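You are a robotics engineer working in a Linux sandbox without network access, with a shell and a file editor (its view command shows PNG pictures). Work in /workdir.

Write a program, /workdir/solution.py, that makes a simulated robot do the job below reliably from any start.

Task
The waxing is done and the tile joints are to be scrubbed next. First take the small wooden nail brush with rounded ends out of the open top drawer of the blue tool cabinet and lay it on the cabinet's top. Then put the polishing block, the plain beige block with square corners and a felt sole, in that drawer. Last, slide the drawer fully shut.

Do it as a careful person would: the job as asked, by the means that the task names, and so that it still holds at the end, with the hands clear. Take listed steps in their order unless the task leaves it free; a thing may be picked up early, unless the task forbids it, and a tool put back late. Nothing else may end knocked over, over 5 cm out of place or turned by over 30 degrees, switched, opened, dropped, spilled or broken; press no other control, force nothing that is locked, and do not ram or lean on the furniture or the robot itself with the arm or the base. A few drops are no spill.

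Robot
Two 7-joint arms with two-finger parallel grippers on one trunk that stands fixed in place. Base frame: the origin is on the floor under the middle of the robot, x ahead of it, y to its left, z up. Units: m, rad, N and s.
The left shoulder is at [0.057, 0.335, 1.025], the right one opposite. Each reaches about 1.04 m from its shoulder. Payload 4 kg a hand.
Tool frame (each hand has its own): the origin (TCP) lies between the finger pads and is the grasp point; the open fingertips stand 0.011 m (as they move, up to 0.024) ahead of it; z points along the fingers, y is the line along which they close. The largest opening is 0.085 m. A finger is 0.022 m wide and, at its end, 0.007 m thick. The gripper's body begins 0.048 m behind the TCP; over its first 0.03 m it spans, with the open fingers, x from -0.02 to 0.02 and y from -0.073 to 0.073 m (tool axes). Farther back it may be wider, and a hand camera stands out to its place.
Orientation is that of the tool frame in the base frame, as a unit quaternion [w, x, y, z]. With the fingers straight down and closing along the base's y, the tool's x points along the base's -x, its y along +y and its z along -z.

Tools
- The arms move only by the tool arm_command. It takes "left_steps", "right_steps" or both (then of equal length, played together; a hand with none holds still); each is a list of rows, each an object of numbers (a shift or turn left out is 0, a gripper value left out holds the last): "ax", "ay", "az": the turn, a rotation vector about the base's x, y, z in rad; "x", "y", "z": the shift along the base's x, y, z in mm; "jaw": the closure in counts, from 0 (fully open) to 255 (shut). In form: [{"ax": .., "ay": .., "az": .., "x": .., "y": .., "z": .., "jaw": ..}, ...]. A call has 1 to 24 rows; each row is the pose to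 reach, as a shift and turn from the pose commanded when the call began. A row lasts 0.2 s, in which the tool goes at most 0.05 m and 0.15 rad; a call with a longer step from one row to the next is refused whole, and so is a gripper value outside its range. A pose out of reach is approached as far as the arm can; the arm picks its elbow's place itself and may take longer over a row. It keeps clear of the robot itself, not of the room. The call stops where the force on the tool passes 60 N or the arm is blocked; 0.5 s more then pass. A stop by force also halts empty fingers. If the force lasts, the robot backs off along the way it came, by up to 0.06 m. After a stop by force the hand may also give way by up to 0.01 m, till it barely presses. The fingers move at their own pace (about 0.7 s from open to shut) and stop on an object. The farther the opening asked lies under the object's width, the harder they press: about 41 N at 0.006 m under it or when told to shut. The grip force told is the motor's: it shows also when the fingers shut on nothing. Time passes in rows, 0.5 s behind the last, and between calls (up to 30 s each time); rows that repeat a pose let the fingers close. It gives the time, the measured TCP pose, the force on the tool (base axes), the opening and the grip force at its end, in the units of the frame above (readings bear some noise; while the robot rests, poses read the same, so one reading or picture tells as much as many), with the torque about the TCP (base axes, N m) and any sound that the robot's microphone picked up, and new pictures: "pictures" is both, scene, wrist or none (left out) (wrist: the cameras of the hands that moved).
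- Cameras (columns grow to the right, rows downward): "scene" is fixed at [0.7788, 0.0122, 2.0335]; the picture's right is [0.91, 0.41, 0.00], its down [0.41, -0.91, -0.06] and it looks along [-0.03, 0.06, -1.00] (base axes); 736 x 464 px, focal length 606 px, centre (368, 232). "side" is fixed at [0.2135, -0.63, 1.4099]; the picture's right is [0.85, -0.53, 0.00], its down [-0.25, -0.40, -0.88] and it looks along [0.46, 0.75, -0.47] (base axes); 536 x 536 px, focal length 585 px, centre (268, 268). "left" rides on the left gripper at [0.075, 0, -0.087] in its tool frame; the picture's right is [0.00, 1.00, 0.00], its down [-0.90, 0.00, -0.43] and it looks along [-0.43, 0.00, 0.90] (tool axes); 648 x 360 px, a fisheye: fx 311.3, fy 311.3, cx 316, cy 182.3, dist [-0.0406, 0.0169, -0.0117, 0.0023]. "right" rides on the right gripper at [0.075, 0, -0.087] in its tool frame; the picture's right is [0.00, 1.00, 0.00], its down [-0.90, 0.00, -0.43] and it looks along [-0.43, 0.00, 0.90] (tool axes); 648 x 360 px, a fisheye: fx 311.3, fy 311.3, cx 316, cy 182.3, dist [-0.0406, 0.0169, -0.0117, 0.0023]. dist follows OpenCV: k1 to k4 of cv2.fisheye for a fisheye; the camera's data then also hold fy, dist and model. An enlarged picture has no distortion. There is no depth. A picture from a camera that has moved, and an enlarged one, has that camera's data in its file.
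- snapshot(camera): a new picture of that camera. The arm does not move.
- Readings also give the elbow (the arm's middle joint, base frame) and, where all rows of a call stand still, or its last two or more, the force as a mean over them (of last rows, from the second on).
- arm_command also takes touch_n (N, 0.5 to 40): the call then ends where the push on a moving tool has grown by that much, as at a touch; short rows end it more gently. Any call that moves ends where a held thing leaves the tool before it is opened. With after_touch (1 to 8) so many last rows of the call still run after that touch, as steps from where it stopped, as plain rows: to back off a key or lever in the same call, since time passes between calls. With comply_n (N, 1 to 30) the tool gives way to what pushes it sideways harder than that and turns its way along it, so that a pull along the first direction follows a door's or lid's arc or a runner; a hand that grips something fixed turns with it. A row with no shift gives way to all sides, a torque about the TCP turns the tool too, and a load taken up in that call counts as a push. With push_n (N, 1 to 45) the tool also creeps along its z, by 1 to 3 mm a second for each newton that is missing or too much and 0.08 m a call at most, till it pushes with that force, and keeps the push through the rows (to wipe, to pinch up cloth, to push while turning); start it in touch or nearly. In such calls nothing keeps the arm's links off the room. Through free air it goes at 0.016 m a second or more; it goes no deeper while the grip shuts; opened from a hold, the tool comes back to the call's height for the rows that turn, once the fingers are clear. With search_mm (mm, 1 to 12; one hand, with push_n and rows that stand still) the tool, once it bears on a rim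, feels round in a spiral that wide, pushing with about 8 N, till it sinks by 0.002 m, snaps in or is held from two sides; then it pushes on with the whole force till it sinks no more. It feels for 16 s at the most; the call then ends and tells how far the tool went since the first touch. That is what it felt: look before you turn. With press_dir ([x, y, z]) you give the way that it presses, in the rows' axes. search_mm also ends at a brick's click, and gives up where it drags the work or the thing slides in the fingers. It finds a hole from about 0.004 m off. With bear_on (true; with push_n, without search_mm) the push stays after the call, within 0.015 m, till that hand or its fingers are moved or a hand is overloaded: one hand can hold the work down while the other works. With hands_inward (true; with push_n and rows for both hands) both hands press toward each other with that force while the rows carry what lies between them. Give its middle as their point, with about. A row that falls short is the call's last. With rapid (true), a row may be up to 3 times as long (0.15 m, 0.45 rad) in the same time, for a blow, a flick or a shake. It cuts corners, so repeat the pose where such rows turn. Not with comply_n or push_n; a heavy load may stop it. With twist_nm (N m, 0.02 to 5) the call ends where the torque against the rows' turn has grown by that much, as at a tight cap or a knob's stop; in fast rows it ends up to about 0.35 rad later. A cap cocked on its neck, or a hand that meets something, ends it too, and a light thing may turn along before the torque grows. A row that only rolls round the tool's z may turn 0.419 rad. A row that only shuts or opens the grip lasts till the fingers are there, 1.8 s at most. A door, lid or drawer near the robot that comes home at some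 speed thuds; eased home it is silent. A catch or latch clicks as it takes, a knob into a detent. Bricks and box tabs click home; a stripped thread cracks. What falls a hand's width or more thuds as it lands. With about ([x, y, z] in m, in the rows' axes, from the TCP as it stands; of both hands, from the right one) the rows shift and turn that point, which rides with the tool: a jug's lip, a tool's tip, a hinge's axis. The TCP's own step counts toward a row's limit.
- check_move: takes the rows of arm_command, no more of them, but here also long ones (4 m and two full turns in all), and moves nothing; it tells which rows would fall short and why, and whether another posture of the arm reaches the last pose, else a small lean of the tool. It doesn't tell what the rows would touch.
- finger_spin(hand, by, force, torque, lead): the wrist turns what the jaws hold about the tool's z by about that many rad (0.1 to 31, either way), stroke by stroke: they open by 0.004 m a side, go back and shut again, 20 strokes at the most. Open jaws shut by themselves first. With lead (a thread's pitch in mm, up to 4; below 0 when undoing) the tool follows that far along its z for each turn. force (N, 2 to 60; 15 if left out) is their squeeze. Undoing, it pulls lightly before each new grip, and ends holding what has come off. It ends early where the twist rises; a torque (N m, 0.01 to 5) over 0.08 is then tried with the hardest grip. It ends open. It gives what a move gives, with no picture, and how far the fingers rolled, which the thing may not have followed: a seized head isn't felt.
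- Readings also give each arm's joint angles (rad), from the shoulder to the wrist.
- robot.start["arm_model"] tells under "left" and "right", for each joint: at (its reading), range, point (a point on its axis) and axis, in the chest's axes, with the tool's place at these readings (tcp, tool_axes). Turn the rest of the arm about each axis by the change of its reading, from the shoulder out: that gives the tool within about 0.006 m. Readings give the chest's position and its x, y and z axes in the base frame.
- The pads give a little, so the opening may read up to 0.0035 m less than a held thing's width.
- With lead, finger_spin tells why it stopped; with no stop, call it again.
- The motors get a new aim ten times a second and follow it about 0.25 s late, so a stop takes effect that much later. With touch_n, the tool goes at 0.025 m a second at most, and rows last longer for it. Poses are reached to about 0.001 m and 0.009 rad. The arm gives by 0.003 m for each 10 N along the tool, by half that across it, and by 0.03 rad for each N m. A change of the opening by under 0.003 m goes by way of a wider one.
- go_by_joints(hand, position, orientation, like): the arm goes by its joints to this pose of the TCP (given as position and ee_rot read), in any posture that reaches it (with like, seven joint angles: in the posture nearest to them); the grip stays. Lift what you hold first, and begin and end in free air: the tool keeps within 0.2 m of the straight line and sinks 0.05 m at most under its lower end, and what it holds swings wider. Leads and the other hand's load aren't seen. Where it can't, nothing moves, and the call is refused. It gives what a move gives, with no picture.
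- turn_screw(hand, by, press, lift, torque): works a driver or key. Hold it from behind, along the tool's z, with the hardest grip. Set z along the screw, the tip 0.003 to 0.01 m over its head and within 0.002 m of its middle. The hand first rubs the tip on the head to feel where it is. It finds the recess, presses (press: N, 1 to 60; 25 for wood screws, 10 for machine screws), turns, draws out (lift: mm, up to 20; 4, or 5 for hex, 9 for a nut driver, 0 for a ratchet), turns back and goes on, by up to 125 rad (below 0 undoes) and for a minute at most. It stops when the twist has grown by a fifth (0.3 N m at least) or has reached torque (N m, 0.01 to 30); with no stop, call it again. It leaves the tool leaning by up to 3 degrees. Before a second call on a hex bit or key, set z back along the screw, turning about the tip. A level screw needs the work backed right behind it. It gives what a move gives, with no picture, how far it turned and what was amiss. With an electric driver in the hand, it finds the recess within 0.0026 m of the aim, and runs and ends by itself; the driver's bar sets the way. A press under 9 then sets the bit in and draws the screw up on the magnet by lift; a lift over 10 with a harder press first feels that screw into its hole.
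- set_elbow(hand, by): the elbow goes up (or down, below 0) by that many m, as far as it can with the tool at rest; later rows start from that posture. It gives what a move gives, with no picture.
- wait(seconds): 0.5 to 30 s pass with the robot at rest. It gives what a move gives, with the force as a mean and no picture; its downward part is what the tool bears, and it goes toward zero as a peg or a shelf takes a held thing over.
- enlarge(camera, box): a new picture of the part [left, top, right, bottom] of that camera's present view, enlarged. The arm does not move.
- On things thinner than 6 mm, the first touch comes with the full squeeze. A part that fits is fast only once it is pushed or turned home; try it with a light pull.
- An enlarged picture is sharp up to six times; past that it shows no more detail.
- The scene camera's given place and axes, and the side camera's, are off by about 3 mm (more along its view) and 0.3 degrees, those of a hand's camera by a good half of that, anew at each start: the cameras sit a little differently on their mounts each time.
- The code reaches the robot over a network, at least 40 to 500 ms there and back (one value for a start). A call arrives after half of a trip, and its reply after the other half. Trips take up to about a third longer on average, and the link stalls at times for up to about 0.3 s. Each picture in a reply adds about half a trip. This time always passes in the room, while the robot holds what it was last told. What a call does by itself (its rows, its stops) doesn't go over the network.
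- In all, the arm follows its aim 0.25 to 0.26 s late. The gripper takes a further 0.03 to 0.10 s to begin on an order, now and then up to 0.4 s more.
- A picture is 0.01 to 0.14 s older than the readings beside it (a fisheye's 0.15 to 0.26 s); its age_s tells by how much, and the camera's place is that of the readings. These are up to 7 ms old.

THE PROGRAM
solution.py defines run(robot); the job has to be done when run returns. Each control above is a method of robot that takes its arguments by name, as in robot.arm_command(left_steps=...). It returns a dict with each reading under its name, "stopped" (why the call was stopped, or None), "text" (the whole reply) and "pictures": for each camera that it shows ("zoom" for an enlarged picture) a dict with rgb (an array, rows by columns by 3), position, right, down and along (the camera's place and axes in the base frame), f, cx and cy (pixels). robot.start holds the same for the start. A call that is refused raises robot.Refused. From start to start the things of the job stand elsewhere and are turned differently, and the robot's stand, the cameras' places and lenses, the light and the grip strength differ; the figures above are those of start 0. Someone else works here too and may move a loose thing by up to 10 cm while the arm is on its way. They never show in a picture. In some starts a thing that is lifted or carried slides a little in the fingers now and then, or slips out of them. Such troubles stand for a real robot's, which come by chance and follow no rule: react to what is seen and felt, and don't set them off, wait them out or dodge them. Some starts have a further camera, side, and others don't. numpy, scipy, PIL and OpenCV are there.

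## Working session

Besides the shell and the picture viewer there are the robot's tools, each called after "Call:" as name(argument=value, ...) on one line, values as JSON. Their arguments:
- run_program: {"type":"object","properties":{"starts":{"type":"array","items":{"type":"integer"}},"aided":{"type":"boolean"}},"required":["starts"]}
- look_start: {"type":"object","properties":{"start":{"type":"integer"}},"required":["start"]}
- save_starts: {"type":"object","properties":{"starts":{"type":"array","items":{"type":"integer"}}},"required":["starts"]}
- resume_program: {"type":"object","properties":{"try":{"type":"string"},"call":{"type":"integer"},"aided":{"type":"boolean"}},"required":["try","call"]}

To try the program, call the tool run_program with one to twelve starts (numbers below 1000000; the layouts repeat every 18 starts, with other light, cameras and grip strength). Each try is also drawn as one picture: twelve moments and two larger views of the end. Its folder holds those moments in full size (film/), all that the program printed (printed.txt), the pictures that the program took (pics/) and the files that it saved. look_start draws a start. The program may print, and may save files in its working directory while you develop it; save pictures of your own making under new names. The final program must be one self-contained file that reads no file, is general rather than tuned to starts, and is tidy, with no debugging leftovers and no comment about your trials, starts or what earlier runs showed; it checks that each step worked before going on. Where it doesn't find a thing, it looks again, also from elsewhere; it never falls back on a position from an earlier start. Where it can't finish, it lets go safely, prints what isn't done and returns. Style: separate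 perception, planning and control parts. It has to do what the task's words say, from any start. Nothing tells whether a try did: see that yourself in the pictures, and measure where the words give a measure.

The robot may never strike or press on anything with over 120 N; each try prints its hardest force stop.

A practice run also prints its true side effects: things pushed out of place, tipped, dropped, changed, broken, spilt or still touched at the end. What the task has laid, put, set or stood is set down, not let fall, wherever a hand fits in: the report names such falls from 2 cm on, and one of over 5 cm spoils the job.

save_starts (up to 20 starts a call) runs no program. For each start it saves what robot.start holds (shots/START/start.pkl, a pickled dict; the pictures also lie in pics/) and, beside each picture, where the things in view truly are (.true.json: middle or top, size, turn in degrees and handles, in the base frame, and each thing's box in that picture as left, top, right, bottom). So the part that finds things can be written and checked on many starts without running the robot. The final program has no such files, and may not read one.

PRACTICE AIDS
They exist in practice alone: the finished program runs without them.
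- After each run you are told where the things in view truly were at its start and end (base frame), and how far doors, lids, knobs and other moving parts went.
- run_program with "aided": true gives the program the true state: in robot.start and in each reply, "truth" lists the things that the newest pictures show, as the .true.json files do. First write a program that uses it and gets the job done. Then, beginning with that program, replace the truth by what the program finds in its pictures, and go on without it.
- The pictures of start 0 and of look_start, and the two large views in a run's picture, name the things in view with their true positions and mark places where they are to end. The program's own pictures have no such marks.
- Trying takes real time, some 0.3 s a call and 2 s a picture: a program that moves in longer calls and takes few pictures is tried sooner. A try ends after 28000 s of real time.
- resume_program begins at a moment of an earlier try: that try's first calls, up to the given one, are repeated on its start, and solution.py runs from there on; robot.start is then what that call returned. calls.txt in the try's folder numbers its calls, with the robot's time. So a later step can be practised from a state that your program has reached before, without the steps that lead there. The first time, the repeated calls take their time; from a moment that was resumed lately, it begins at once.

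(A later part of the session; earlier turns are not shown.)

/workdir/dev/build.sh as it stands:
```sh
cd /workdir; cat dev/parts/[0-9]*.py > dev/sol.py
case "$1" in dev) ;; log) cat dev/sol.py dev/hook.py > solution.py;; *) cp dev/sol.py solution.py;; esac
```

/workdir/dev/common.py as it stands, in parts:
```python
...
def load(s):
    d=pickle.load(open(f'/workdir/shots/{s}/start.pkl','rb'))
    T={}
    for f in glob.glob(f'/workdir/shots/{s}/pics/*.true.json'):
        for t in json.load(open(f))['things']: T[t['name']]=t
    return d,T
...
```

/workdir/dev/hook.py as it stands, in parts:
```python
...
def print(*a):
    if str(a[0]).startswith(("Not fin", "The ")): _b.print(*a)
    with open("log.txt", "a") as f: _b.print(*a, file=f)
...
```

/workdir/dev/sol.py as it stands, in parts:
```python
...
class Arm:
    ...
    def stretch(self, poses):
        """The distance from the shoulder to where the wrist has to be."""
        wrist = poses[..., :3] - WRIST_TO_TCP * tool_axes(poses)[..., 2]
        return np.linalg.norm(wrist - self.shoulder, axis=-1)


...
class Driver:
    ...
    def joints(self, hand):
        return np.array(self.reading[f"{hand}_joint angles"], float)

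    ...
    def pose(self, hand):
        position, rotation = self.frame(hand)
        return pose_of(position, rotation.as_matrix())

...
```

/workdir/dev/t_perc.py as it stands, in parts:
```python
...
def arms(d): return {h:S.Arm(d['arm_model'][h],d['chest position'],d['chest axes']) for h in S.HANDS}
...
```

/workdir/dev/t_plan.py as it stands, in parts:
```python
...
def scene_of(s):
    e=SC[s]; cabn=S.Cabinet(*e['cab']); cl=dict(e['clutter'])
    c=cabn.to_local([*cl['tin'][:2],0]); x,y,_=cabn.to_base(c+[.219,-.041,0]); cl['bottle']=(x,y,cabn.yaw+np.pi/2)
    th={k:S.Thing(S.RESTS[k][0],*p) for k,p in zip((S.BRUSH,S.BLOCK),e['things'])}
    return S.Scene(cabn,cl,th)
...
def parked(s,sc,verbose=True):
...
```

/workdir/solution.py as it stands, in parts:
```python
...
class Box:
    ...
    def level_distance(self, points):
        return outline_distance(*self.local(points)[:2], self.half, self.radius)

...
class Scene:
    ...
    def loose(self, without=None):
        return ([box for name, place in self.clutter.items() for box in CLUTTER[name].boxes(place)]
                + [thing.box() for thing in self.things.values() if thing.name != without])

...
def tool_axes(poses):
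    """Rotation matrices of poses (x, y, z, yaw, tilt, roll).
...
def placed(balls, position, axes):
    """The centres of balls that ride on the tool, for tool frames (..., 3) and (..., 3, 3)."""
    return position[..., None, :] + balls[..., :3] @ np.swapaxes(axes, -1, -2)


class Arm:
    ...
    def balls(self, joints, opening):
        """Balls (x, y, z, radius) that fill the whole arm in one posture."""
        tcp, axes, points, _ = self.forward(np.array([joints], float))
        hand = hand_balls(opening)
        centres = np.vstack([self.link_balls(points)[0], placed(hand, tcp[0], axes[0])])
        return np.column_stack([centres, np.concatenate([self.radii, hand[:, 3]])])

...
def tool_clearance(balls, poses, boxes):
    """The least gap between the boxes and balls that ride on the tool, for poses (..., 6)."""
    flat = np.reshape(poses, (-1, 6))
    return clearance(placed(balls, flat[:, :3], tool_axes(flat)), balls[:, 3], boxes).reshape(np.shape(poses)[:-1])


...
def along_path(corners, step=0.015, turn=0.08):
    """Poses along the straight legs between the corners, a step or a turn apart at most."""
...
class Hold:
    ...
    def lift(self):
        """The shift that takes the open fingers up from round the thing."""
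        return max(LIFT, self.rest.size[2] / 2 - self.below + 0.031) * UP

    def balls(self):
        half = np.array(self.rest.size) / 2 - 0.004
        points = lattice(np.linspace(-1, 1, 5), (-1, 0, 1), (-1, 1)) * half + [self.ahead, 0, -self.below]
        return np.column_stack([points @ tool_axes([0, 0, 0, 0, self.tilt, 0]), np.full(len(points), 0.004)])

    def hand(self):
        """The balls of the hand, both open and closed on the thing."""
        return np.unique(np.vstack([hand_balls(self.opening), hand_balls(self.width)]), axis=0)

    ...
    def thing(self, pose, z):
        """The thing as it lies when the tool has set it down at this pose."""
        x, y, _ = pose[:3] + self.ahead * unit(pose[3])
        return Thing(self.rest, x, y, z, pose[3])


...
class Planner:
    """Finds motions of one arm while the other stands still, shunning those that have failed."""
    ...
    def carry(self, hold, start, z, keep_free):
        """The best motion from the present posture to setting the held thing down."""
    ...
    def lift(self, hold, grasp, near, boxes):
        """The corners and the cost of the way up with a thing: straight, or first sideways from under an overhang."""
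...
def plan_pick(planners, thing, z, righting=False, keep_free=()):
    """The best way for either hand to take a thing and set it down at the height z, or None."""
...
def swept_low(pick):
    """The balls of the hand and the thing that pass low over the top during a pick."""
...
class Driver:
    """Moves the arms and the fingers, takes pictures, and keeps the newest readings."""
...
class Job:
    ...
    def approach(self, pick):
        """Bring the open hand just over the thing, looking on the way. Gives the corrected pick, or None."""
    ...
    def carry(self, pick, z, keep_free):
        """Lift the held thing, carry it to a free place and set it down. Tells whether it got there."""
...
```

Call:
run_program(starts=[436,437,438,439,440,441,442,443,444,445,446,448])

```text
start 436: the program ran to its end; ended at 375 s after 223 calls; force stops 0; side effects: hand brush tipped; hand brush on the floor; hand brush was pushed out of place; wax was pushed out of place; picture: runs/034_start436/film.png
truly, at the start (base frame, m): nail brush middle [0.548, 0.231, 0.869], turned 87.0 degrees; cabinet top top [0.918, 0.1, 0.96], turned -90.0 degrees; felt polishing block middle [0.803, 0.011, 0.976], turned 2.0 degrees; top cabinet drawer inside top [0.659, 0.1, 0.852], turned -90.0 degrees; top cabinet drawer middle [0.569, 0.1, 0.872], slid to 0.25 (shut 0.0, open 0.375); batch card middle [0.745, 0.3, 0.96], turned -90.0 degrees; paste wax tin middle [0.765, 0.12, 0.974], turned 0.0 degrees
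truly, at the end (base frame, m): nail brush middle [0.778, -0.02, 0.977], turned -27.0 degrees; cabinet top top [0.918, 0.1, 0.96], turned -90.0 degrees; felt polishing block middle [0.858, -0.081, 0.868], turned 25.0 degrees; top cabinet drawer middle [0.819, 0.1, 0.872], slid to -0.0 (shut 0.0, open 0.375)
truly, parts that move: top cabinet drawer slides from 0 (shut) to 375 (open) mm: 250 at the start, -0 to 250.1 on the way, -0 at the end; degreaser bottle trigger turns from 0 (shut) to 20 (open) degrees: -0 at the start, -0 to -0 on the way, -0 at the end; second cabinet drawer slides from 0 (shut) to 375 (open) mm: 0 at the start, 0 to 0 on the way, 0 at the end; third cabinet drawer slides from 0 (shut) to 375 (open) mm: 0 at the start, 0 to 0 on the way, 0 at the end; fourth cabinet drawer slides from 0 (shut) to 375 (open) mm: 0 at the start, 0 to 0 on the way, 0 at the end
The nail brush has slipped out of the fingers.
The nail brush has slipped out of the fingers.
The nail brush has slipped out of the fingers.
The nail brush has slipped out of the fingers.

start 437: the program ran to its end; ended at 206 s after 108 calls; force stops 0; side effects: none; picture: runs/034_start437/film.png
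truly, at the start (base frame, m): nail brush middle [0.531, 0.226, 0.869], turned 49.0 degrees; cabinet top top [0.918, 0.1, 0.96], turned -90.0 degrees; felt polishing block middle [0.929, -0.007, 0.976], turned -128.0 degrees; top cabinet drawer inside top [0.659, 0.1, 0.852], turned -90.0 degrees; top cabinet drawer middle [0.569, 0.1, 0.872], slid to 0.25 (shut 0.0, open 0.375)
truly, at the end (base frame, m): nail brush middle [0.784, 0.355, 0.977], turned -178.0 degrees; cabinet top top [0.918, 0.1, 0.96], turned -90.0 degrees; felt polishing block middle [0.862, 0.011, 0.868], turned -148.0 degrees; top cabinet drawer middle [0.819, 0.1, 0.872], slid to -0.0 (shut 0.0, open 0.375)
truly, parts that move: top cabinet drawer slides from 0 (shut) to 375 (open) mm: 250 at the start, -0 to 250 on the way, -0 at the end; second cabinet drawer slides from 0 (shut) to 375 (open) mm: 0 at the start, 0 to 0 on the way, 0 at the end; third cabinet drawer slides from 0 (shut) to 375 (open) mm: 0 at the start, 0 to 0 on the way, 0 at the end; fourth cabinet drawer slides from 0 (shut) to 375 (open) mm: 0 at the start, 0 to 0 on the way, 0 at the end; degreaser bottle trigger turns from 0 (shut) to 20 (open) degrees: -0 at the start, -0 to -0 on the way, -0 at the end

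start 438: the program ran to its end; ended at 278 s after 139 calls; force stops 0; side effects: none; picture: runs/034_start438/film.png
truly, at the start (base frame, m): nail brush middle [0.557, 0.278, 0.869], turned 54.0 degrees; cabinet top top [0.968, 0.1, 0.96], turned -90.0 degrees; felt polishing block middle [0.867, -0.079, 0.976], turned 4.0 degrees; top cabinet drawer inside top [0.709, 0.1, 0.852], turned -90.0 degrees; top cabinet drawer middle [0.619, 0.1, 0.872], slid to 0.25 (shut 0.0, open 0.375)
truly, at the end (base frame, m): nail brush middle [0.832, 0.368, 0.977], turned -178.0 degrees; cabinet top top [0.968, 0.1, 0.96], turned -90.0 degrees; felt polishing block middle [0.98, -0.081, 0.868], turned 22.0 degrees; top cabinet drawer middle [0.869, 0.1, 0.872], slid to -0.0 (shut 0.0, open 0.375)
truly, parts that move: top cabinet drawer slides from 0 (shut) to 375 (open) mm: 250 at the start, -0 to 317.9 on the way, -0 at the end; second cabinet drawer slides from 0 (shut) to 375 (open) mm: 0 at the start, 0 to 0 on the way, 0 at the end; third cabinet drawer slides from 0 (shut) to 375 (open) mm: 0 at the start, 0 to 0 on the way, 0 at the end; degreaser bottle trigger turns from 0 (shut) to 20 (open) degrees: -0 at the start, -0 to -0 on the way, -0 at the end; fourth cabinet drawer slides from 0 (shut) to 375 (open) mm: 0 at the start, 0 to 0 on the way, 0 at the end

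start 439: the program ran to its end; ended at 163 s after 102 calls; force stops 0; side effects: none; picture: runs/034_start439/film.png
truly, at the start (base frame, m): nail brush middle [0.694, -0.081, 0.869], turned -172.0 degrees; cabinet top top [0.968, 0.1, 0.96], turned -90.0 degrees; felt polishing block middle [0.832, -0.066, 0.976], turned 51.0 degrees; top cabinet drawer inside top [0.709, 0.1, 0.852], turned -90.0 degrees; top cabinet drawer middle [0.619, 0.1, 0.872], slid to 0.25 (shut 0.0, open 0.375)
truly, at the end (base frame, m): nail brush middle [0.82, 0.205, 0.977], turned 150.0 degrees; cabinet top top [0.968, 0.1, 0.96], turned -90.0 degrees; felt polishing block middle [0.921, -0.097, 0.868], turned 54.0 degrees; top cabinet drawer middle [0.869, 0.1, 0.872], slid to -0.0 (shut 0.0, open 0.375)
truly, parts that move: top cabinet drawer slides from 0 (shut) to 375 (open) mm: 250 at the start, -0 to 250 on the way, -0 at the end; second cabinet drawer slides from 0 (shut) to 375 (open) mm: 0 at the start, 0 to 0 on the way, 0 at the end; third cabinet drawer slides from 0 (shut) to 375 (open) mm: 0 at the start, 0 to 0 on the way, 0 at the end; fourth cabinet drawer slides from 0 (shut) to 375 (open) mm: 0 at the start, 0 to 0 on the way, 0 at the end; degreaser bottle trigger turns from 0 (shut) to 20 (open) degrees: -0 at the start, -0 to -0 on the way, -0 at the end

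start 440: the program ran to its end; ended at 286 s after 164 calls; force stops 0; side effects: none; picture: runs/034_start440/film.png
truly, at the start (base frame, m): nail brush middle [0.58, -0.072, 0.869], turned 168.0 degrees; cabinet top top [0.918, 0.1, 0.96], turned -90.0 degrees; felt polishing block middle [0.808, -0.042, 0.976], turned -113.0 degrees; top cabinet drawer inside top [0.659, 0.1, 0.852], turned -90.0 degrees; top cabinet drawer middle [0.569, 0.1, 0.872], slid to 0.25 (shut 0.0, open 0.375)
truly, at the end (base frame, m): nail brush middle [0.756, 0.207, 0.978], turned 124.0 degrees; cabinet top top [0.918, 0.1, 0.96], turned -90.0 degrees; felt polishing block middle [0.869, -0.034, 0.868], turned -124.0 degrees; top cabinet drawer middle [0.819, 0.1, 0.872], slid to -0.0 (shut 0.0, open 0.375)
truly, parts that move: top cabinet drawer slides from 0 (shut) to 375 (open) mm: 250 at the start, -0 to 250 on the way, -0 at the end; second cabinet drawer slides from 0 (shut) to 375 (open) mm: 0 at the start, 0 to 0 on the way, 0 at the end; third cabinet drawer slides from 0 (shut) to 375 (open) mm: 0 at the start, 0 to 0 on the way, 0 at the end; fourth cabinet drawer slides from 0 (shut) to 375 (open) mm: 0 at the start, 0 to 0 on the way, 0 at the end; degreaser bottle trigger turns from 0 (shut) to 20 (open) degrees: -0 at the start, -0 to -0 on the way, -0 at the end
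The polishing block has slipped out of the fingers.

start 441: the program ran to its end; ended at 304 s after 169 calls; force stops 0; side effects: none; picture: runs/034_start441/film.png
truly, at the start (base frame, m): nail brush middle [0.517, -0.057, 0.869], turned 5.0 degrees; cabinet top top [0.918, 0.1, 0.96], turned -90.0 degrees; felt polishing block middle [0.732, 0.112, 0.976], turned 98.0 degrees; top cabinet drawer inside top [0.659, 0.1, 0.852], turned -90.0 degrees; top cabinet drawer middle [0.569, 0.1, 0.872], slid to 0.25 (shut 0.0, open 0.375)
truly, at the end (base frame, m): nail brush middle [0.78, -0.036, 0.977], turned 22.0 degrees; cabinet top top [0.918, 0.1, 0.96], turned -90.0 degrees; felt polishing block middle [0.857, 0.13, 0.868], turned 70.0 degrees; top cabinet drawer middle [0.819, 0.1, 0.872], slid to -0.0 (shut 0.0, open 0.375)
truly, parts that move: top cabinet drawer slides from 0 (shut) to 375 (open) mm: 250 at the start, -0 to 250 on the way, -0 at the end; second cabinet drawer slides from 0 (shut) to 375 (open) mm: 0 at the start, 0 to 0 on the way, 0 at the end; third cabinet drawer slides from 0 (shut) to 375 (open) mm: 0 at the start, 0 to 0 on the way, 0 at the end; fourth cabinet drawer slides from 0 (shut) to 375 (open) mm: 0 at the start, 0 to 0 on the way, 0 at the end

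start 442: the program ran to its end; ended at 250 s after 120 calls; force stops 0; side effects: none; picture: runs/034_start442/film.png
truly, at the start (base frame, m): nail brush middle [0.462, -0.003, 0.869], turned -122.0 degrees; cabinet top top [0.861, -0.154, 0.96], turned -135.0 degrees; felt polishing block middle [0.618, -0.141, 0.976], turned -161.0 degrees; top cabinet drawer inside top [0.678, 0.029, 0.852], turned -135.0 degrees; top cabinet drawer middle [0.615, 0.092, 0.872], slid to 0.25 (shut 0.0, open 0.375); hand brush middle [0.679, -0.326, 0.999], turned -45.0 degrees
truly, at the end (base frame, m): nail brush middle [0.73, -0.236, 0.977], turned -171.0 degrees; cabinet top top [0.861, -0.154, 0.96], turned -135.0 degrees; felt polishing block middle [0.687, -0.213, 0.868], turned -148.0 degrees; top cabinet drawer middle [0.791, -0.084, 0.872], slid to -0.0 (shut 0.0, open 0.375)
truly, parts that move: top cabinet drawer slides from 0 (shut) to 375 (open) mm: 250 at the start, -0 to 250 on the way, -0 at the end; second cabinet drawer slides from 0 (shut) to 375 (open) mm: 0 at the start, 0 to 0 on the way, 0 at the end; third cabinet drawer slides from 0 (shut) to 375 (open) mm: 0 at the start, 0 to 0 on the way, 0 at the end; fourth cabinet drawer slides from 0 (shut) to 375 (open) mm: 0 at the start, 0 to 0 on the way, 0 at the end; degreaser bottle trigger turns from 0 (shut) to 20 (open) degrees: -0 at the start, -0 to -0 on the way, -0 at the end
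The nail brush has slipped out of the fingers.

start 443: the program ran to its end; ended at 257 s after 124 calls; force stops 0; side effects: none; picture: runs/034_start443/film.png
truly, at the start (base frame, m): nail brush middle [0.576, 0.027, 0.869], turned -122.0 degrees; cabinet top top [0.918, 0.15, 0.96], turned -90.0 degrees; felt polishing block middle [0.87, -0.012, 0.976], turned 3.0 degrees; top cabinet drawer inside top [0.659, 0.15, 0.852], turned -90.0 degrees; top cabinet drawer middle [0.569, 0.15, 0.872], slid to 0.25 (shut 0.0, open 0.375)
truly, at the end (base frame, m): nail brush middle [0.785, 0.409, 0.977], turned -174.0 degrees; cabinet top top [0.918, 0.15, 0.96], turned -90.0 degrees; felt polishing block middle [0.861, -0.045, 0.868], turned -34.0 degrees; top cabinet drawer middle [0.819, 0.15, 0.872], slid to -0.0 (shut 0.0, open 0.375)
truly, parts that move: top cabinet drawer slides from 0 (shut) to 375 (open) mm: 250 at the start, -0 to 250 on the way, -0 at the end; second cabinet drawer slides from 0 (shut) to 375 (open) mm: 0 at the start, 0 to 0 on the way, 0 at the end; third cabinet drawer slides from 0 (shut) to 375 (open) mm: 0 at the start, 0 to 0 on the way, 0 at the end; fourth cabinet drawer slides from 0 (shut) to 375 (open) mm: 0 at the start, 0 to 0 on the way, 0 at the end; degreaser bottle trigger turns from 0 (shut) to 20 (open) degrees: -0 at the start, -0 to -0 on the way, -0 at the end
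The polishing block has slipped out of the fingers.

start 444: the program ran to its end; ended at 210 s after 98 calls; force stops 0; side effects: none; picture: runs/034_start444/film.png
truly, at the start (base frame, m): nail brush middle [0.652, 0.26, 0.869], turned 100.0 degrees; cabinet top top [0.968, 0.15, 0.96], turned -90.0 degrees; felt polishing block middle [0.888, -0.021, 0.976], turned -84.0 degrees; top cabinet drawer inside top [0.709, 0.15, 0.852], turned -90.0 degrees; top cabinet drawer middle [0.619, 0.15, 0.872], slid to 0.25 (shut 0.0, open 0.375)
truly, at the end (base frame, m): nail brush middle [0.944, 0.121, 0.977], turned 167.0 degrees; cabinet top top [0.968, 0.15, 0.96], turned -90.0 degrees; felt polishing block middle [0.905, -0.052, 0.868], turned -53.0 degrees; top cabinet drawer middle [0.869, 0.15, 0.872], slid to -0.0 (shut 0.0, open 0.375)
truly, parts that move: top cabinet drawer slides from 0 (shut) to 375 (open) mm: 250 at the start, -0 to 250 on the way, -0 at the end; degreaser bottle trigger turns from 0 (shut) to 20 (open) degrees: -0 at the start, -0 to -0 on the way, -0 at the end; second cabinet drawer slides from 0 (shut) to 375 (open) mm: 0 at the start, 0 to 0 on the way, 0 at the end; third cabinet drawer slides from 0 (shut) to 375 (open) mm: 0 at the start, 0 to 0 on the way, 0 at the end; fourth cabinet drawer slides from 0 (shut) to 375 (open) mm: 0 at the start, 0 to 0 on the way, 0 at the end

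start 445: the program ran to its end; ended at 224 s after 149 calls; force stops 0; side effects: none; picture: runs/034_start445/film.png
truly, at the start (base frame, m): nail brush middle [0.598, -0.01, 0.869], turned 119.0 degrees; cabinet top top [0.918, 0.15, 0.96], turned -90.0 degrees; felt polishing block middle [0.732, 0.086, 0.976], turned -75.0 degrees; top cabinet drawer inside top [0.659, 0.15, 0.852], turned -90.0 degrees; top cabinet drawer middle [0.569, 0.15, 0.872], slid to 0.25 (shut 0.0, open 0.375)
truly, at the end (base frame, m): nail brush middle [0.807, -0.017, 0.977], turned 155.0 degrees; cabinet top top [0.918, 0.15, 0.96], turned -90.0 degrees; felt polishing block middle [0.877, 0.192, 0.868], turned 167.0 degrees; top cabinet drawer middle [0.819, 0.15, 0.872], slid to -0.0 (shut 0.0, open 0.375)
truly, parts that move: top cabinet drawer slides from 0 (shut) to 375 (open) mm: 250 at the start, -0 to 250 on the way, -0 at the end; second cabinet drawer slides from 0 (shut) to 375 (open) mm: 0 at the start, 0 to 0 on the way, 0 at the end; third cabinet drawer slides from 0 (shut) to 375 (open) mm: 0 at the start, 0 to 0 on the way, 0 at the end; fourth cabinet drawer slides from 0 (shut) to 375 (open) mm: 0 at the start, 0 to 0 on the way, 0 at the end; degreaser bottle trigger turns from 0 (shut) to 20 (open) degrees: -0 at the start, -0 to -0 on the way, -0 at the end
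The polishing block has slipped out of the fingers.

start 446: the program ran to its end; ended at 192 s after 107 calls; force stops 0; side effects: none; picture: runs/034_start446/film.png
truly, at the start (base frame, m): nail brush middle [0.618, 0.302, 0.869], turned -35.0 degrees; cabinet top top [0.918, 0.1, 0.96], turned -90.0 degrees; felt polishing block middle [0.944, 0.019, 0.976], turned -177.0 degrees; top cabinet drawer inside top [0.659, 0.1, 0.852], turned -90.0 degrees; top cabinet drawer middle [0.569, 0.1, 0.872], slid to 0.25 (shut 0.0, open 0.375)
truly, at the end (base frame, m): nail brush middle [0.771, -0.068, 0.977], turned -29.0 degrees; cabinet top top [0.918, 0.1, 0.96], turned -90.0 degrees; felt polishing block middle [0.861, 0.119, 0.868], turned -121.0 degrees; top cabinet drawer middle [0.819, 0.1, 0.872], slid to -0.0 (shut 0.0, open 0.375)
truly, parts that move: top cabinet drawer slides from 0 (shut) to 375 (open) mm: 250 at the start, -0 to 250 on the way, -0 at the end; second cabinet drawer slides from 0 (shut) to 375 (open) mm: 0 at the start, 0 to 0 on the way, 0 at the end; third cabinet drawer slides from 0 (shut) to 375 (open) mm: 0 at the start, 0 to 0 on the way, 0 at the end; fourth cabinet drawer slides from 0 (shut) to 375 (open) mm: 0 at the start, 0 to 0 on the way, 0 at the end; degreaser bottle trigger turns from 0 (shut) to 20 (open) degrees: -0 at the start, -0 to -0 on the way, -0 at the end

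start 448: the program ran to its end; ended at 312 s after 174 calls; force stops 0; side effects: none; picture: runs/034_start448/film.png
truly, at the start (base frame, m): nail brush middle [0.65, 0.017, 0.869], turned -23.0 degrees; cabinet top top [0.918, 0.15, 0.96], turned -90.0 degrees; felt polishing block middle [0.915, -0.012, 0.976], turned 110.0 degrees; top cabinet drawer inside top [0.659, 0.15, 0.852], turned -90.0 degrees; top cabinet drawer middle [0.569, 0.15, 0.872], slid to 0.25 (shut 0.0, open 0.375)
truly, at the end (base frame, m): nail brush middle [0.756, -0.016, 0.977], turned -71.0 degrees; cabinet top top [0.918, 0.15, 0.96], turned -90.0 degrees; felt polishing block middle [0.865, 0.076, 0.868], turned 155.0 degrees; top cabinet drawer middle [0.819, 0.15, 0.872], slid to -0.0 (shut 0.0, open 0.375)
truly, parts that move: top cabinet drawer slides from 0 (shut) to 375 (open) mm: 250 at the start, -0 to 250 on the way, -0 at the end; degreaser bottle trigger turns from 0 (shut) to 20 (open) degrees: -0 at the start, -0 to -0 on the way, -0 at the end; second cabinet drawer slides from 0 (shut) to 375 (open) mm: 0 at the start, 0 to 0 on the way, 0 at the end; third cabinet drawer slides from 0 (shut) to 375 (open) mm: 0 at the start, 0 to 0 on the way, 0 at the end; fourth cabinet drawer slides from 0 (shut) to 375 (open) mm: 0 at the start, 0 to 0 on the way, 0 at the end
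The nail brush has slipped out of the fingers.
The nail brush has slipped out of the fingers.
```

```bash
cd /workdir; cp solution.py dev/final_v7.py; ls runs/034_start436/film; ls runs/034_start436/pics | grep png | tr '\n' ' '
```

```text
00_0s.png
01_26s.png
02_63s.png
03_93s.png
04_117s.png
05_147s.png
06_184s.png
07_212s.png
08_258s.png
09_300s.png
10_354s.png
11_375s.png
000_left.png 000_right.png 000_scene.png 000_side.png 001_scene.png 002_side.png 004_left.png 006_right.png 015_scene.png 016_side.png 022_right.png 023_scene.png 025_right.png 033_scene.png 035_right.png 038_scene.png 040_right.png 048_scene.png 050_right.png 055_scene.png 057_right.png 060_scene.png 062_right.png 069_scene.png 071_right.png 077_scene.png 079_right.png 083_scene.png 085_right.png 088_scene.png 090_right.png 096_scene.png 098_right.png 103_scene.png 105_right.png 110_scene.png 112_right.png 115_scene.png 117_right.png 124_scene.png 126_right.png 135_scene.png 137_right.png 145_scene.png 147_right.png 152_scene.png 154_right.png 165_scene.png 167_left.png 170_scene.png 172_left.png 178_scene.png 180_left.png 189_scene.png 191_left.png 192_scene.png 194_left.png 201_scene.png 203_right.png 206_scene.png 208_right.png 213_scene.png 215_right.png 225_scene.png 227_right.png 238_scene.png 240_right.png 
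```

View /workdir/runs/034_start436/film.png

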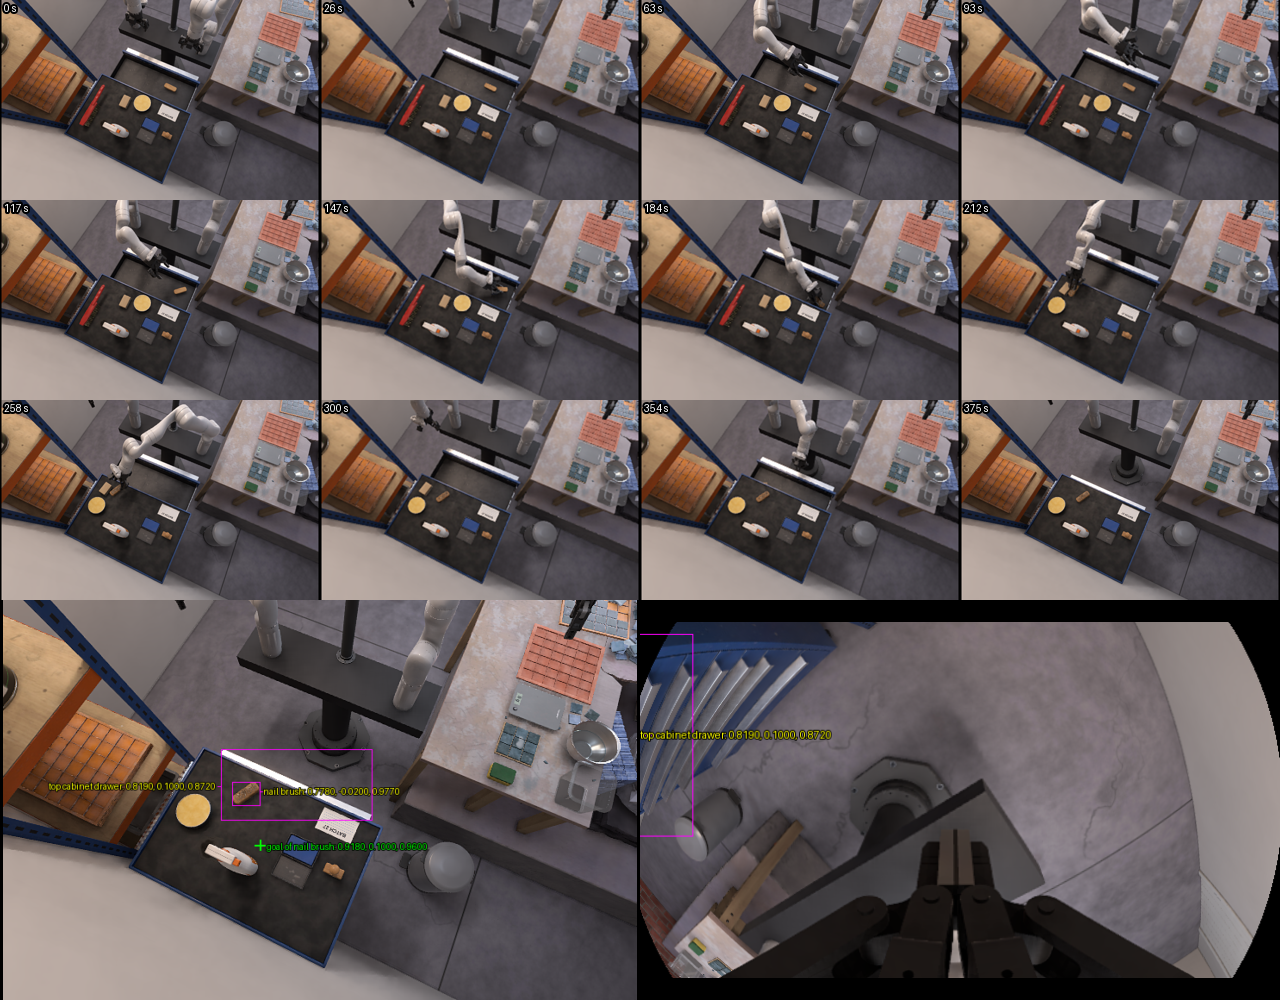

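```bash
cd /workdir; awk '$2>165 && $2<225{printf "%s:%s:%s ", $1,$2,substr($4,1,4)}' runs/034_start436/calls.txt; python - <<'E'
from PIL import Image, ImageDraw
import json
d='runs/034_start436/pics/'
fs=['112_right','117_right','126_right','137_right','147_right','154_right']
ss=['124_scene','135_scene','145_scene']
W,H=432,240
im=Image.new('RGB',(W*3,H*2+272))
for k,f in enumerate(fs):
    t=Image.open(d+f+'.png').resize((W,H)); ImageDraw.Draw(t).text((4,4),f,fill='yellow'); im.paste(t,(k%3*W,k//3*H))
    j=json.load(open(d+f+'.json')); print(f,j.get('position'),j.get('along'),j.get('time_s'))
for k,f in enumerate(ss):
    t=Image.open(d+f+'.png').crop((120,40,552,312)); ImageDraw.Draw(t).text((4,4),f,fill='yellow'); im.paste(t,(k*W,2*H))
im.save('dev/m436.png')
E
```

```text
94:166.6:go_b 95:168.5:go_b 96:169.5:arm_ 97:169.5:snap 98:170.7:wait 99:170.8:snap 100:172.3:arm_ 101:174.3:arm_ 102:174.3:snap 103:175.5:wait 104:175.6:snap 105:178.7:arm_ 106:179.6:arm_ 107:182.6:arm_ 108:184.2:arm_ 109:186.1:arm_ 110:186.2:snap 111:187.4:wait 112:187.4:snap 113:188.6:arm_ 114:190.5:arm_ 115:196.1:arm_ 116:196.8:arm_ 117:198.3:arm_ 118:199.8:arm_ 119:200.6:arm_ 120:200.7:snap 121:201.8:wait 122:201.9:snap 123:205.1:arm_ 124:207.5:arm_ 125:208.3:arm_ 126:209.7:arm_ 127:211.0:arm_ 128:211.7:arm_ 129:211.8:snap 130:213.0:wait 131:213.1:snap 132:216.3:arm_ 133:217.1:arm_ 134:218.4:arm_ 135:219.9:arm_ 136:220.0:snap 137:221.2:wait 138:221.2:snap 112_right [0.5927, 0.2518, 1.2026] [0.1725, 0.4163, -0.8927] None
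117_right [0.6056, 0.2845, 1.0263] [0.1765, 0.4169, -0.8917] None
126_right [0.6057, 0.289, 1.0262] [0.16, 0.4237, -0.8915] None
137_right [0.8822, -0.0508, 1.1358] [0.4521, -0.0108, -0.8919] None
147_right [0.7275, -0.0949, 1.1366] [0.4467, -0.0137, -0.8946] None
154_right [0.687, -0.0947, 1.2028] [0.4475, -0.0129, -0.8942] None
```

View /workdir/dev/m436.png

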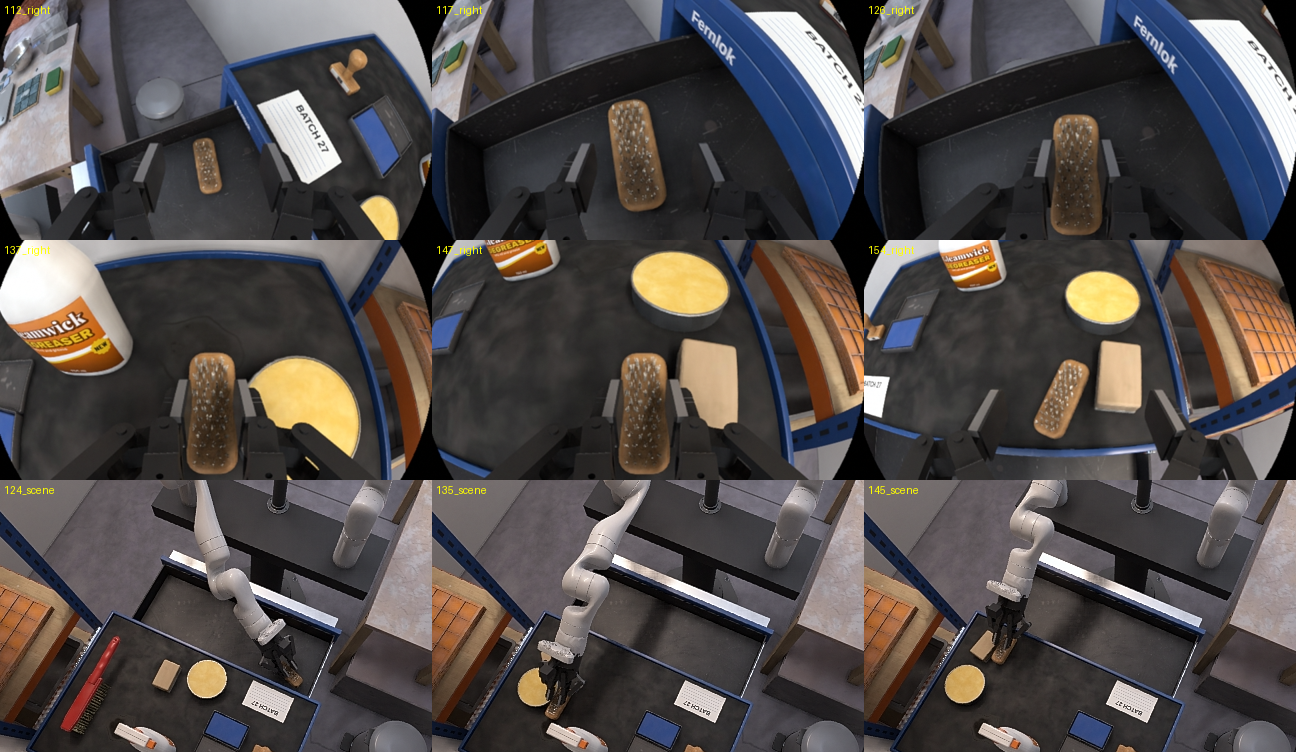

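```bash
cd /workdir; grep -n "def route" dev/parts/4_planning.py; sed -n '/    def route/,/    def places/p' dev/parts/4_planning.py; cat >> dev/hook.py <<'E'
_mv = Driver.move
def _move(self, hand, corners, step=0.025, **options):
    if step == 0.02: print("    CARRY", " ".join(str(np.round(c[:5], 3)) for c in corners))
    return _mv(self, hand, corners, step, **options)
Driver.move = _move
E
sh dev/build.sh log
```

```text
370:    def route(self, start, end, hold, boxes):
    def route(self, start, end, hold, boxes):
        """Two corners between two poses that carry a held thing clear of the boxes, and the cost.

        Where it can be had, there is room for the thing even if it hangs lower in the fingers than it should.
        """
        corners = np.array([start, start, end, end])
        corners[1:3, 2] = max(start[2], end[2]) + 0.016
        for corner in corners[1:3]:
            for _ in range(12):
                if self.arm.stretch(corner) > ARM_REACH - 0.012:
                    corner[:3] -= 0.005 * unit(self.arm.bearing(corner))
        shares = np.concatenate([np.linspace(0, 1, 8), 1 + np.linspace(0, 1, 18)[1:], 2 + np.linspace(0, 1, 8)[1:]])
        blend = np.maximum(0, 1 - np.abs(shares[:, None] - np.arange(4)))
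        hand, held, boxes = hold.hand(), hold.balls(), boxes + self.robot
        sagging = held + [0, 0, 0.02, 0]
        best, best_cost = corners, np.inf
        for scatter, count in ((0.0, 1), (0.03, 40), (0.03, 40), (0.015, 30)):
            tries = np.tile(best, (count, 1, 1))
            tries[:, 1:3, :3] += scatter * self.random.normal(size=(count, 2, 3))
            tries[:, 1:3, 2] = np.maximum(tries[:, 1:3, 2], [start[2], end[2]])
            poses = blend @ tries
            rooms = np.stack([tool_clearance(hand, poses, boxes), tool_clearance(held, poses, boxes) + 0.004,
                              np.maximum(tool_clearance(sagging, poses, boxes) + 0.014, 0.008),
                              0.4 * (ARM_REACH - self.arm.stretch(poses)) + 0.003]).min(0)
            tight = np.maximum(0, 0.02 - rooms) / 0.017
            cost = (tight ** 2).max(1) + (tight ** 2).mean(1) + 100 * (tight.max(1) > 1)
            cost += 0.5 * np.linalg.norm(np.diff(tries[..., :3], axis=1), axis=2).sum(1) + 2 * tries[:, 1:3, 2].max(1)
            cost -= 2 * corners[1, 2]
            if cost.min() < best_cost:
                best, best_cost, worst = tries[cost.argmin()], cost.min(), tight[cost.argmin()]
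            if worst.max() < max(0.25, worst[[0, -1]].max() + 0.02) and worst.max() <= 1:
                break
        return best[1:3], best_cost if best_cost < 100 else np.inf

    def places(self, hold, z, keep_free):
```

Call:
run_program(starts=[436], aided=true)

```text
start 436: the program ran to its end; ended at 170 s after 103 calls; force stops 0; side effects: none; picture: runs/035_start436/film.png
truly, at the start (base frame, m): nail brush middle [0.548, 0.231, 0.869], turned 87.0 degrees; cabinet top top [0.918, 0.1, 0.96], turned -90.0 degrees; felt polishing block middle [0.803, 0.011, 0.976], turned 2.0 degrees; top cabinet drawer inside top [0.659, 0.1, 0.852], turned -90.0 degrees; top cabinet drawer middle [0.569, 0.1, 0.872], slid to 0.25 (shut 0.0, open 0.375); batch card middle [0.745, 0.3, 0.96], turned -90.0 degrees; paste wax tin middle [0.765, 0.12, 0.974], turned 0.0 degrees
truly, at the end (base frame, m): nail brush middle [0.91, -0.052, 0.977], turned -1.0 degrees; cabinet top top [0.918, 0.1, 0.96], turned -90.0 degrees; felt polishing block middle [0.859, -0.021, 0.868], turned 29.0 degrees; top cabinet drawer middle [0.819, 0.1, 0.872], slid to -0.0 (shut 0.0, open 0.375)
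truly, parts that move: top cabinet drawer slides from 0 (shut) to 375 (open) mm: 250 at the start, -0 to 250 on the way, -0 at the end; degreaser bottle trigger turns from 0 (shut) to 20 (open) degrees: -0 at the start, -0 to -0 on the way, -0 at the end; second cabinet drawer slides from 0 (shut) to 375 (open) mm: 0 at the start, 0 to 0 on the way, 0 at the end; third cabinet drawer slides from 0 (shut) to 375 (open) mm: 0 at the start, 0 to 0 on the way, 0 at the end; fourth cabinet drawer slides from 0 (shut) to 375 (open) mm: 0 at the start, 0 to 0 on the way, 0 at the end
```

```bash
cd /workdir; cat > dev/probe_state.py <<'E'

def run(robot):
    import pickle
    s0 = pickle.load(open("/workdir/shots/0/start.pkl", "rb"))
    print(robot.start["text"][:900])
    robot.start.setdefault("arm_model", s0["arm_model"])
    for k in ("chest position", "chest axes"):
        if k not in robot.start: robot.start[k] = robot.wait(seconds=0.5)[k]
    d = Driver(robot); np.set_printoptions(precision=3, suppress=True)
    print(d.pose("right"), d.joints("right"), d.arms["right"].stretch(d.pose("right")))
E
sh dev/build.sh dev; cat dev/sol.py dev/probe_state.py > solution.py
```

```text
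(no output)
```

Call:
resume_program(try="034_start436", call=114, aided=true)

```text
start 436: the program ran to its end; ended at 191 s after 0 calls; force stops 0; side effects: joint brush is still touched; picture: runs/036_start436/film.png
truly, at the start (base frame, m): nail brush middle [0.548, 0.231, 0.869], turned 87.0 degrees; cabinet top top [0.918, 0.1, 0.96], turned -90.0 degrees; felt polishing block middle [0.803, 0.011, 0.976], turned 2.0 degrees; top cabinet drawer inside top [0.659, 0.1, 0.852], turned -90.0 degrees; top cabinet drawer middle [0.569, 0.1, 0.872], slid to 0.25 (shut 0.0, open 0.375); batch card middle [0.745, 0.3, 0.96], turned -90.0 degrees; paste wax tin middle [0.765, 0.12, 0.974], turned 0.0 degrees
truly, at the end (base frame, m): nail brush middle [0.621, 0.32, 1.002], turned 67.0 degrees; cabinet top top [0.918, 0.1, 0.96], turned -90.0 degrees; felt polishing block middle [0.803, 0.011, 0.976], turned 2.0 degrees; top cabinet drawer inside top [0.659, 0.1, 0.852], turned -90.0 degrees; top cabinet drawer middle [0.569, 0.1, 0.872], slid to 0.2501 (shut 0.0, open 0.375); batch card middle [0.745, 0.3, 0.96], turned -90.0 degrees; paste wax tin middle [0.765, 0.12, 0.974], turned 0.0 degrees; rubber stamp middle [0.885, 0.35, 0.999], turned -90.0 degrees; ink pad middle [0.905, 0.23, 0.968], turned -90.0 degrees; second cabinet drawer middle [0.819, 0.1, 0.779], slid to 0.0 (shut 0.0, open 0.375); degreaser bottle middle [0.985, 0.081, 1.095], turned -90.0 degrees; degreaser bottle trigger middle [0.985, 0.117, 1.185], turned to -0.0 degrees (shut 0.0, open 20.0)
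truly, parts that move: top cabinet drawer slides from 0 (shut) to 375 (open) mm: 250 at the start, 250 to 250.1 on the way, 250.1 at the end; degreaser bottle trigger turns from 0 (shut) to 20 (open) degrees: -0 at the start, -0 to -0 on the way, -0 at the end; second cabinet drawer slides from 0 (shut) to 375 (open) mm: 0 at the start, 0 to 0 on the way, 0 at the end; third cabinet drawer slides from 0 (shut) to 375 (open) mm: 0 at the start, 0 to 0 on the way, 0 at the end; fourth cabinet drawer slides from 0 (shut) to 375 (open) mm: 0 at the start, 0 to 0 on the way, 0 at the end
time_s: 190.5
left_position: [0.052, 0.6594, 1.3113]
left_ee_rot: [-0.098, 0.692, 0.709, 0.094]
left_force: [-0.1, 0.2, -0.2]
left_wrist_torque: [0.0, -0.02, 0.02]
left_opening: 0.0851
left_grip_force: 0.0
left_joint angles: [-1.47, -0.054, 0.115, 1.075, 0.01, 1.848, -0.005]
left_elbow: [0.0514, 0.3087, 1.4471]
right_position: [0.6159, 0.308, 1.0405]
right_ee_rot: [-0.244, 0.748, 0.498, 0.365]
right_force: [0.6, 0.3, -1.6]
right_wrist_torque: [0.01, -0.01, -0.01]
right_opening: 0.0283
right_grip_force: 31.5
right_joint angles: [0.703, 0.845, -0.056, 0.965, -0.607, 0.567, 0.84]
right_elbow: [0.3023, -0.1323, 1.3027]
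right joints allow a turn about the tool's z of: [4.189, -2.967]
chest position: [0.0, -0.0001, 1.0247]
chest axes: [[1.0, 0.0, 0.0], [0.0, 1.0, 0.0], [0.0, 0.0, 1.0]]
[0.616 0.308 1.04  1.175 0.909 0.001] [ 0.703  0.845 -0.056  0.965 -0.607  0.567  0.84 ] 0.6534648952605779
```

Call:
resume_program(try="034_start436", call=115, aided=true)

```text
start 436: the program ran to its end; ended at 193 s after 0 calls; force stops 0; side effects: none; picture: runs/037_start436/film.png
truly, at the start (base frame, m): nail brush middle [0.548, 0.231, 0.869], turned 87.0 degrees; cabinet top top [0.918, 0.1, 0.96], turned -90.0 degrees; felt polishing block middle [0.803, 0.011, 0.976], turned 2.0 degrees; top cabinet drawer inside top [0.659, 0.1, 0.852], turned -90.0 degrees; top cabinet drawer middle [0.569, 0.1, 0.872], slid to 0.25 (shut 0.0, open 0.375); batch card middle [0.745, 0.3, 0.96], turned -90.0 degrees; paste wax tin middle [0.765, 0.12, 0.974], turned 0.0 degrees
truly, at the end (base frame, m): nail brush middle [0.721, 0.215, 0.983], turned 63.0 degrees; cabinet top top [0.918, 0.1, 0.96], turned -90.0 degrees; felt polishing block middle [0.803, 0.011, 0.976], turned 2.0 degrees; top cabinet drawer inside top [0.659, 0.1, 0.852], turned -90.0 degrees; top cabinet drawer middle [0.569, 0.1, 0.872], slid to 0.2501 (shut 0.0, open 0.375); paste wax tin middle [0.765, 0.12, 0.974], turned 0.0 degrees; batch card middle [0.746, 0.303, 0.96], turned -89.0 degrees; ink pad middle [0.905, 0.23, 0.968], turned -90.0 degrees; rubber stamp middle [0.885, 0.35, 0.999], turned -90.0 degrees; degreaser bottle middle [0.985, 0.081, 1.095], turned -90.0 degrees; second cabinet drawer middle [0.819, 0.1, 0.779], slid to 0.0 (shut 0.0, open 0.375); degreaser bottle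 trigger middle [0.985, 0.117, 1.185], turned to -0.0 degrees (shut 0.0, open 20.0); third cabinet drawer middle [0.819, 0.1, 0.685], slid to 0.0 (shut 0.0, open 0.375); hand brush middle [0.91, -0.15, 0.999], turned 0.0 degrees
truly, parts that move: top cabinet drawer slides from 0 (shut) to 375 (open) mm: 250 at the start, 250 to 250.1 on the way, 250.1 at the end; second cabinet drawer slides from 0 (shut) to 375 (open) mm: 0 at the start, 0 to 0 on the way, 0 at the end; degreaser bottle trigger turns from 0 (shut) to 20 (open) degrees: -0 at the start, -0 to -0 on the way, -0 at the end; third cabinet drawer slides from 0 (shut) to 375 (open) mm: 0 at the start, 0 to 0 on the way, 0 at the end
time_s: 192.9
left_position: [0.0521, 0.6593, 1.3113]
left_ee_rot: [-0.098, 0.692, 0.709, 0.094]
left_force: [0.1, 0.0, -0.1]
left_wrist_torque: [0.02, 0.0, 0.02]
left_opening: 0.0851
left_grip_force: 0.0
left_joint angles: [-1.47, -0.054, 0.115, 1.075, 0.01, 1.848, -0.005]
left_elbow: [0.0514, 0.3087, 1.4471]
right_position: [0.7131, 0.1919, 1.041]
right_ee_rot: [-0.171, 0.827, 0.343, 0.411]
right_force: [0.7, -0.3, -0.8]
right_wrist_torque: [0.04, 0.0, 0.02]
right_opening: 0.0003
right_grip_force: 25.5
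right_joint angles: [0.7, 0.771, 0.159, 1.122, -0.621, 0.394, 0.618]
right_elbow: [0.2873, -0.1463, 1.3247]
right joints allow a turn about the tool's z of: [4.014, -3.491]
chest position: [0.0001, -0.0002, 1.0247]
chest axes: [[1.0, -0.0001, -0.0001], [0.0001, 1.0, 0.0001], [0.0001, -0.0001, 1.0]]
stopped in row 10 (right hand): the held thing left the tool; the commanded pose is now th
[0.713 0.192 1.041 0.787 0.923 0.001] [ 0.7    0.771  0.159  1.122 -0.621  0.394  0.618] 0.6254779074447115
```

```bash
cd /workdir; cp dev/final_v7.py solution.py; cp -r dev/parts dev/parts_v7
cd dev; export OMP_NUM_THREADS=1; cat > t_route.py <<'E'
from t_plan import *
def stats(p,sc):
    if p is None: return 'NONE'
    poses=S.along_path(p.carry[1:-2],0.005); loose=[b for b in sc.loose(p.thing.name) if b.z[1]>S.MAT_Z+0.005]
    c=S.placed(p.hold.balls(),poses[:,:3],S.tool_axes(poses)).mean(1)
    over=(np.min([b.level_distance(c) for b in loose],0)<0.015).sum()*5
    sag=S.tool_clearance(p.hold.balls(),poses-0.03*S.UP,loose).min()
    return f'{p.approach.hand[0]} c{p.cost:.1f} over{over} sag{sag*1000:.0f} top{p.carry[:,2].max():.3f} len{np.linalg.norm(np.diff(p.carry[:,:3],axis=0),axis=1).sum():.2f}'
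if __name__=='__main__':
  for s in [int(a) for a in sys.argv[1:]] or range(18):
    sc=scene_of(s); A,J=parked(s,sc,False)
    PL=lambda: [S.Planner(h,A,J,sc) for h in S.HANDS]
    t=time.process_time(); b=S.plan_pick(PL(),sc.things[S.BLOCK],S.FLOOR_Z)
    r=S.plan_pick(PL(),sc.things[S.BRUSH],S.MAT_Z,False,S.swept_low(b) if b else ())
    print(s,'B',stats(b,sc),'| N',stats(r,sc),f'{time.process_time()-t:.0f}s',flush=True)
E
(python t_route.py 0 1 2 3 4 5 6 7 8 > /tmp/a0 &  python t_route.py 9 10 11 12 13 14 15 16 17 > /tmp/a1; wait); cat /tmp/a0 /tmp/a1 | tee route_before.txt
```

```text
0 B r c2.6 over0 sag32 top1.045 len0.41 | N l c1.6 over0 sag34 top1.045 len0.57 4s
1 B l c2.6 over0 sag51 top1.032 len0.44 | N l c1.0 over0 sag69 top1.044 len0.46 4s
2 B l c1.6 over0 sag52 top1.021 len0.39 | N r c2.5 over0 sag68 top1.029 len0.42 5s
3 B l c0.4 over0 sag37 top1.039 len0.30 | N l c1.9 over0 sag32 top1.042 len0.31 4s
4 B l c1.2 over0 sag48 top1.030 len0.34 | N r c1.7 over215 sag-10 top1.040 len0.61 8s
5 B r c2.7 over110 sag2 top1.059 len0.47 | N l c0.9 over0 sag80 top1.041 len0.44 4s
6 B l c2.9 over0 sag27 top1.021 len0.35 | N l c4.1 over0 sag80 top1.045 len0.42 14s
7 B l c2.4 over0 sag46 top1.032 len0.34 | N l c1.0 over0 sag68 top1.025 len0.55 5s
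8 B r c1.6 over0 sag52 top1.036 len0.38 | N l c1.1 over0 sag30 top1.041 len0.52 6s
9 B l c2.0 over0 sag48 top1.032 len0.30 | N l c2.0 over0 sag-2 top1.058 len0.50 20s
10 B r c2.1 over0 sag36 top1.050 len0.34 | N r c1.1 over120 sag-2 top1.067 len0.53 13s
11 B l c2.4 over0 sag26 top1.039 len0.42 | N l c0.8 over0 sag49 top1.041 len0.61 7s
12 B l c3.0 over0 sag45 top1.020 len0.41 | N l c3.2 over140 sag-7 top1.041 len0.49 6s
13 B l c2.1 over0 sag75 top1.050 len0.29 | N l c0.5 over0 sag9 top1.041 len0.41 5s
14 B r c1.6 over0 sag36 top1.036 len0.48 | N l c1.2 over0 sag33 top1.041 len0.59 6s
15 B l c1.7 over0 sag22 top1.045 len0.43 | N l c0.5 over0 sag80 top1.041 len0.46 5s
16 B l c4.4 over0 sag29 top1.033 len0.50 | N l c2.1 over0 sag14 top1.034 len0.68 5s
17 B r c3.4 over0 sag14 top1.061 len0.68 | N r c0.4 over0 sag46 top1.041 len0.34 7s
```

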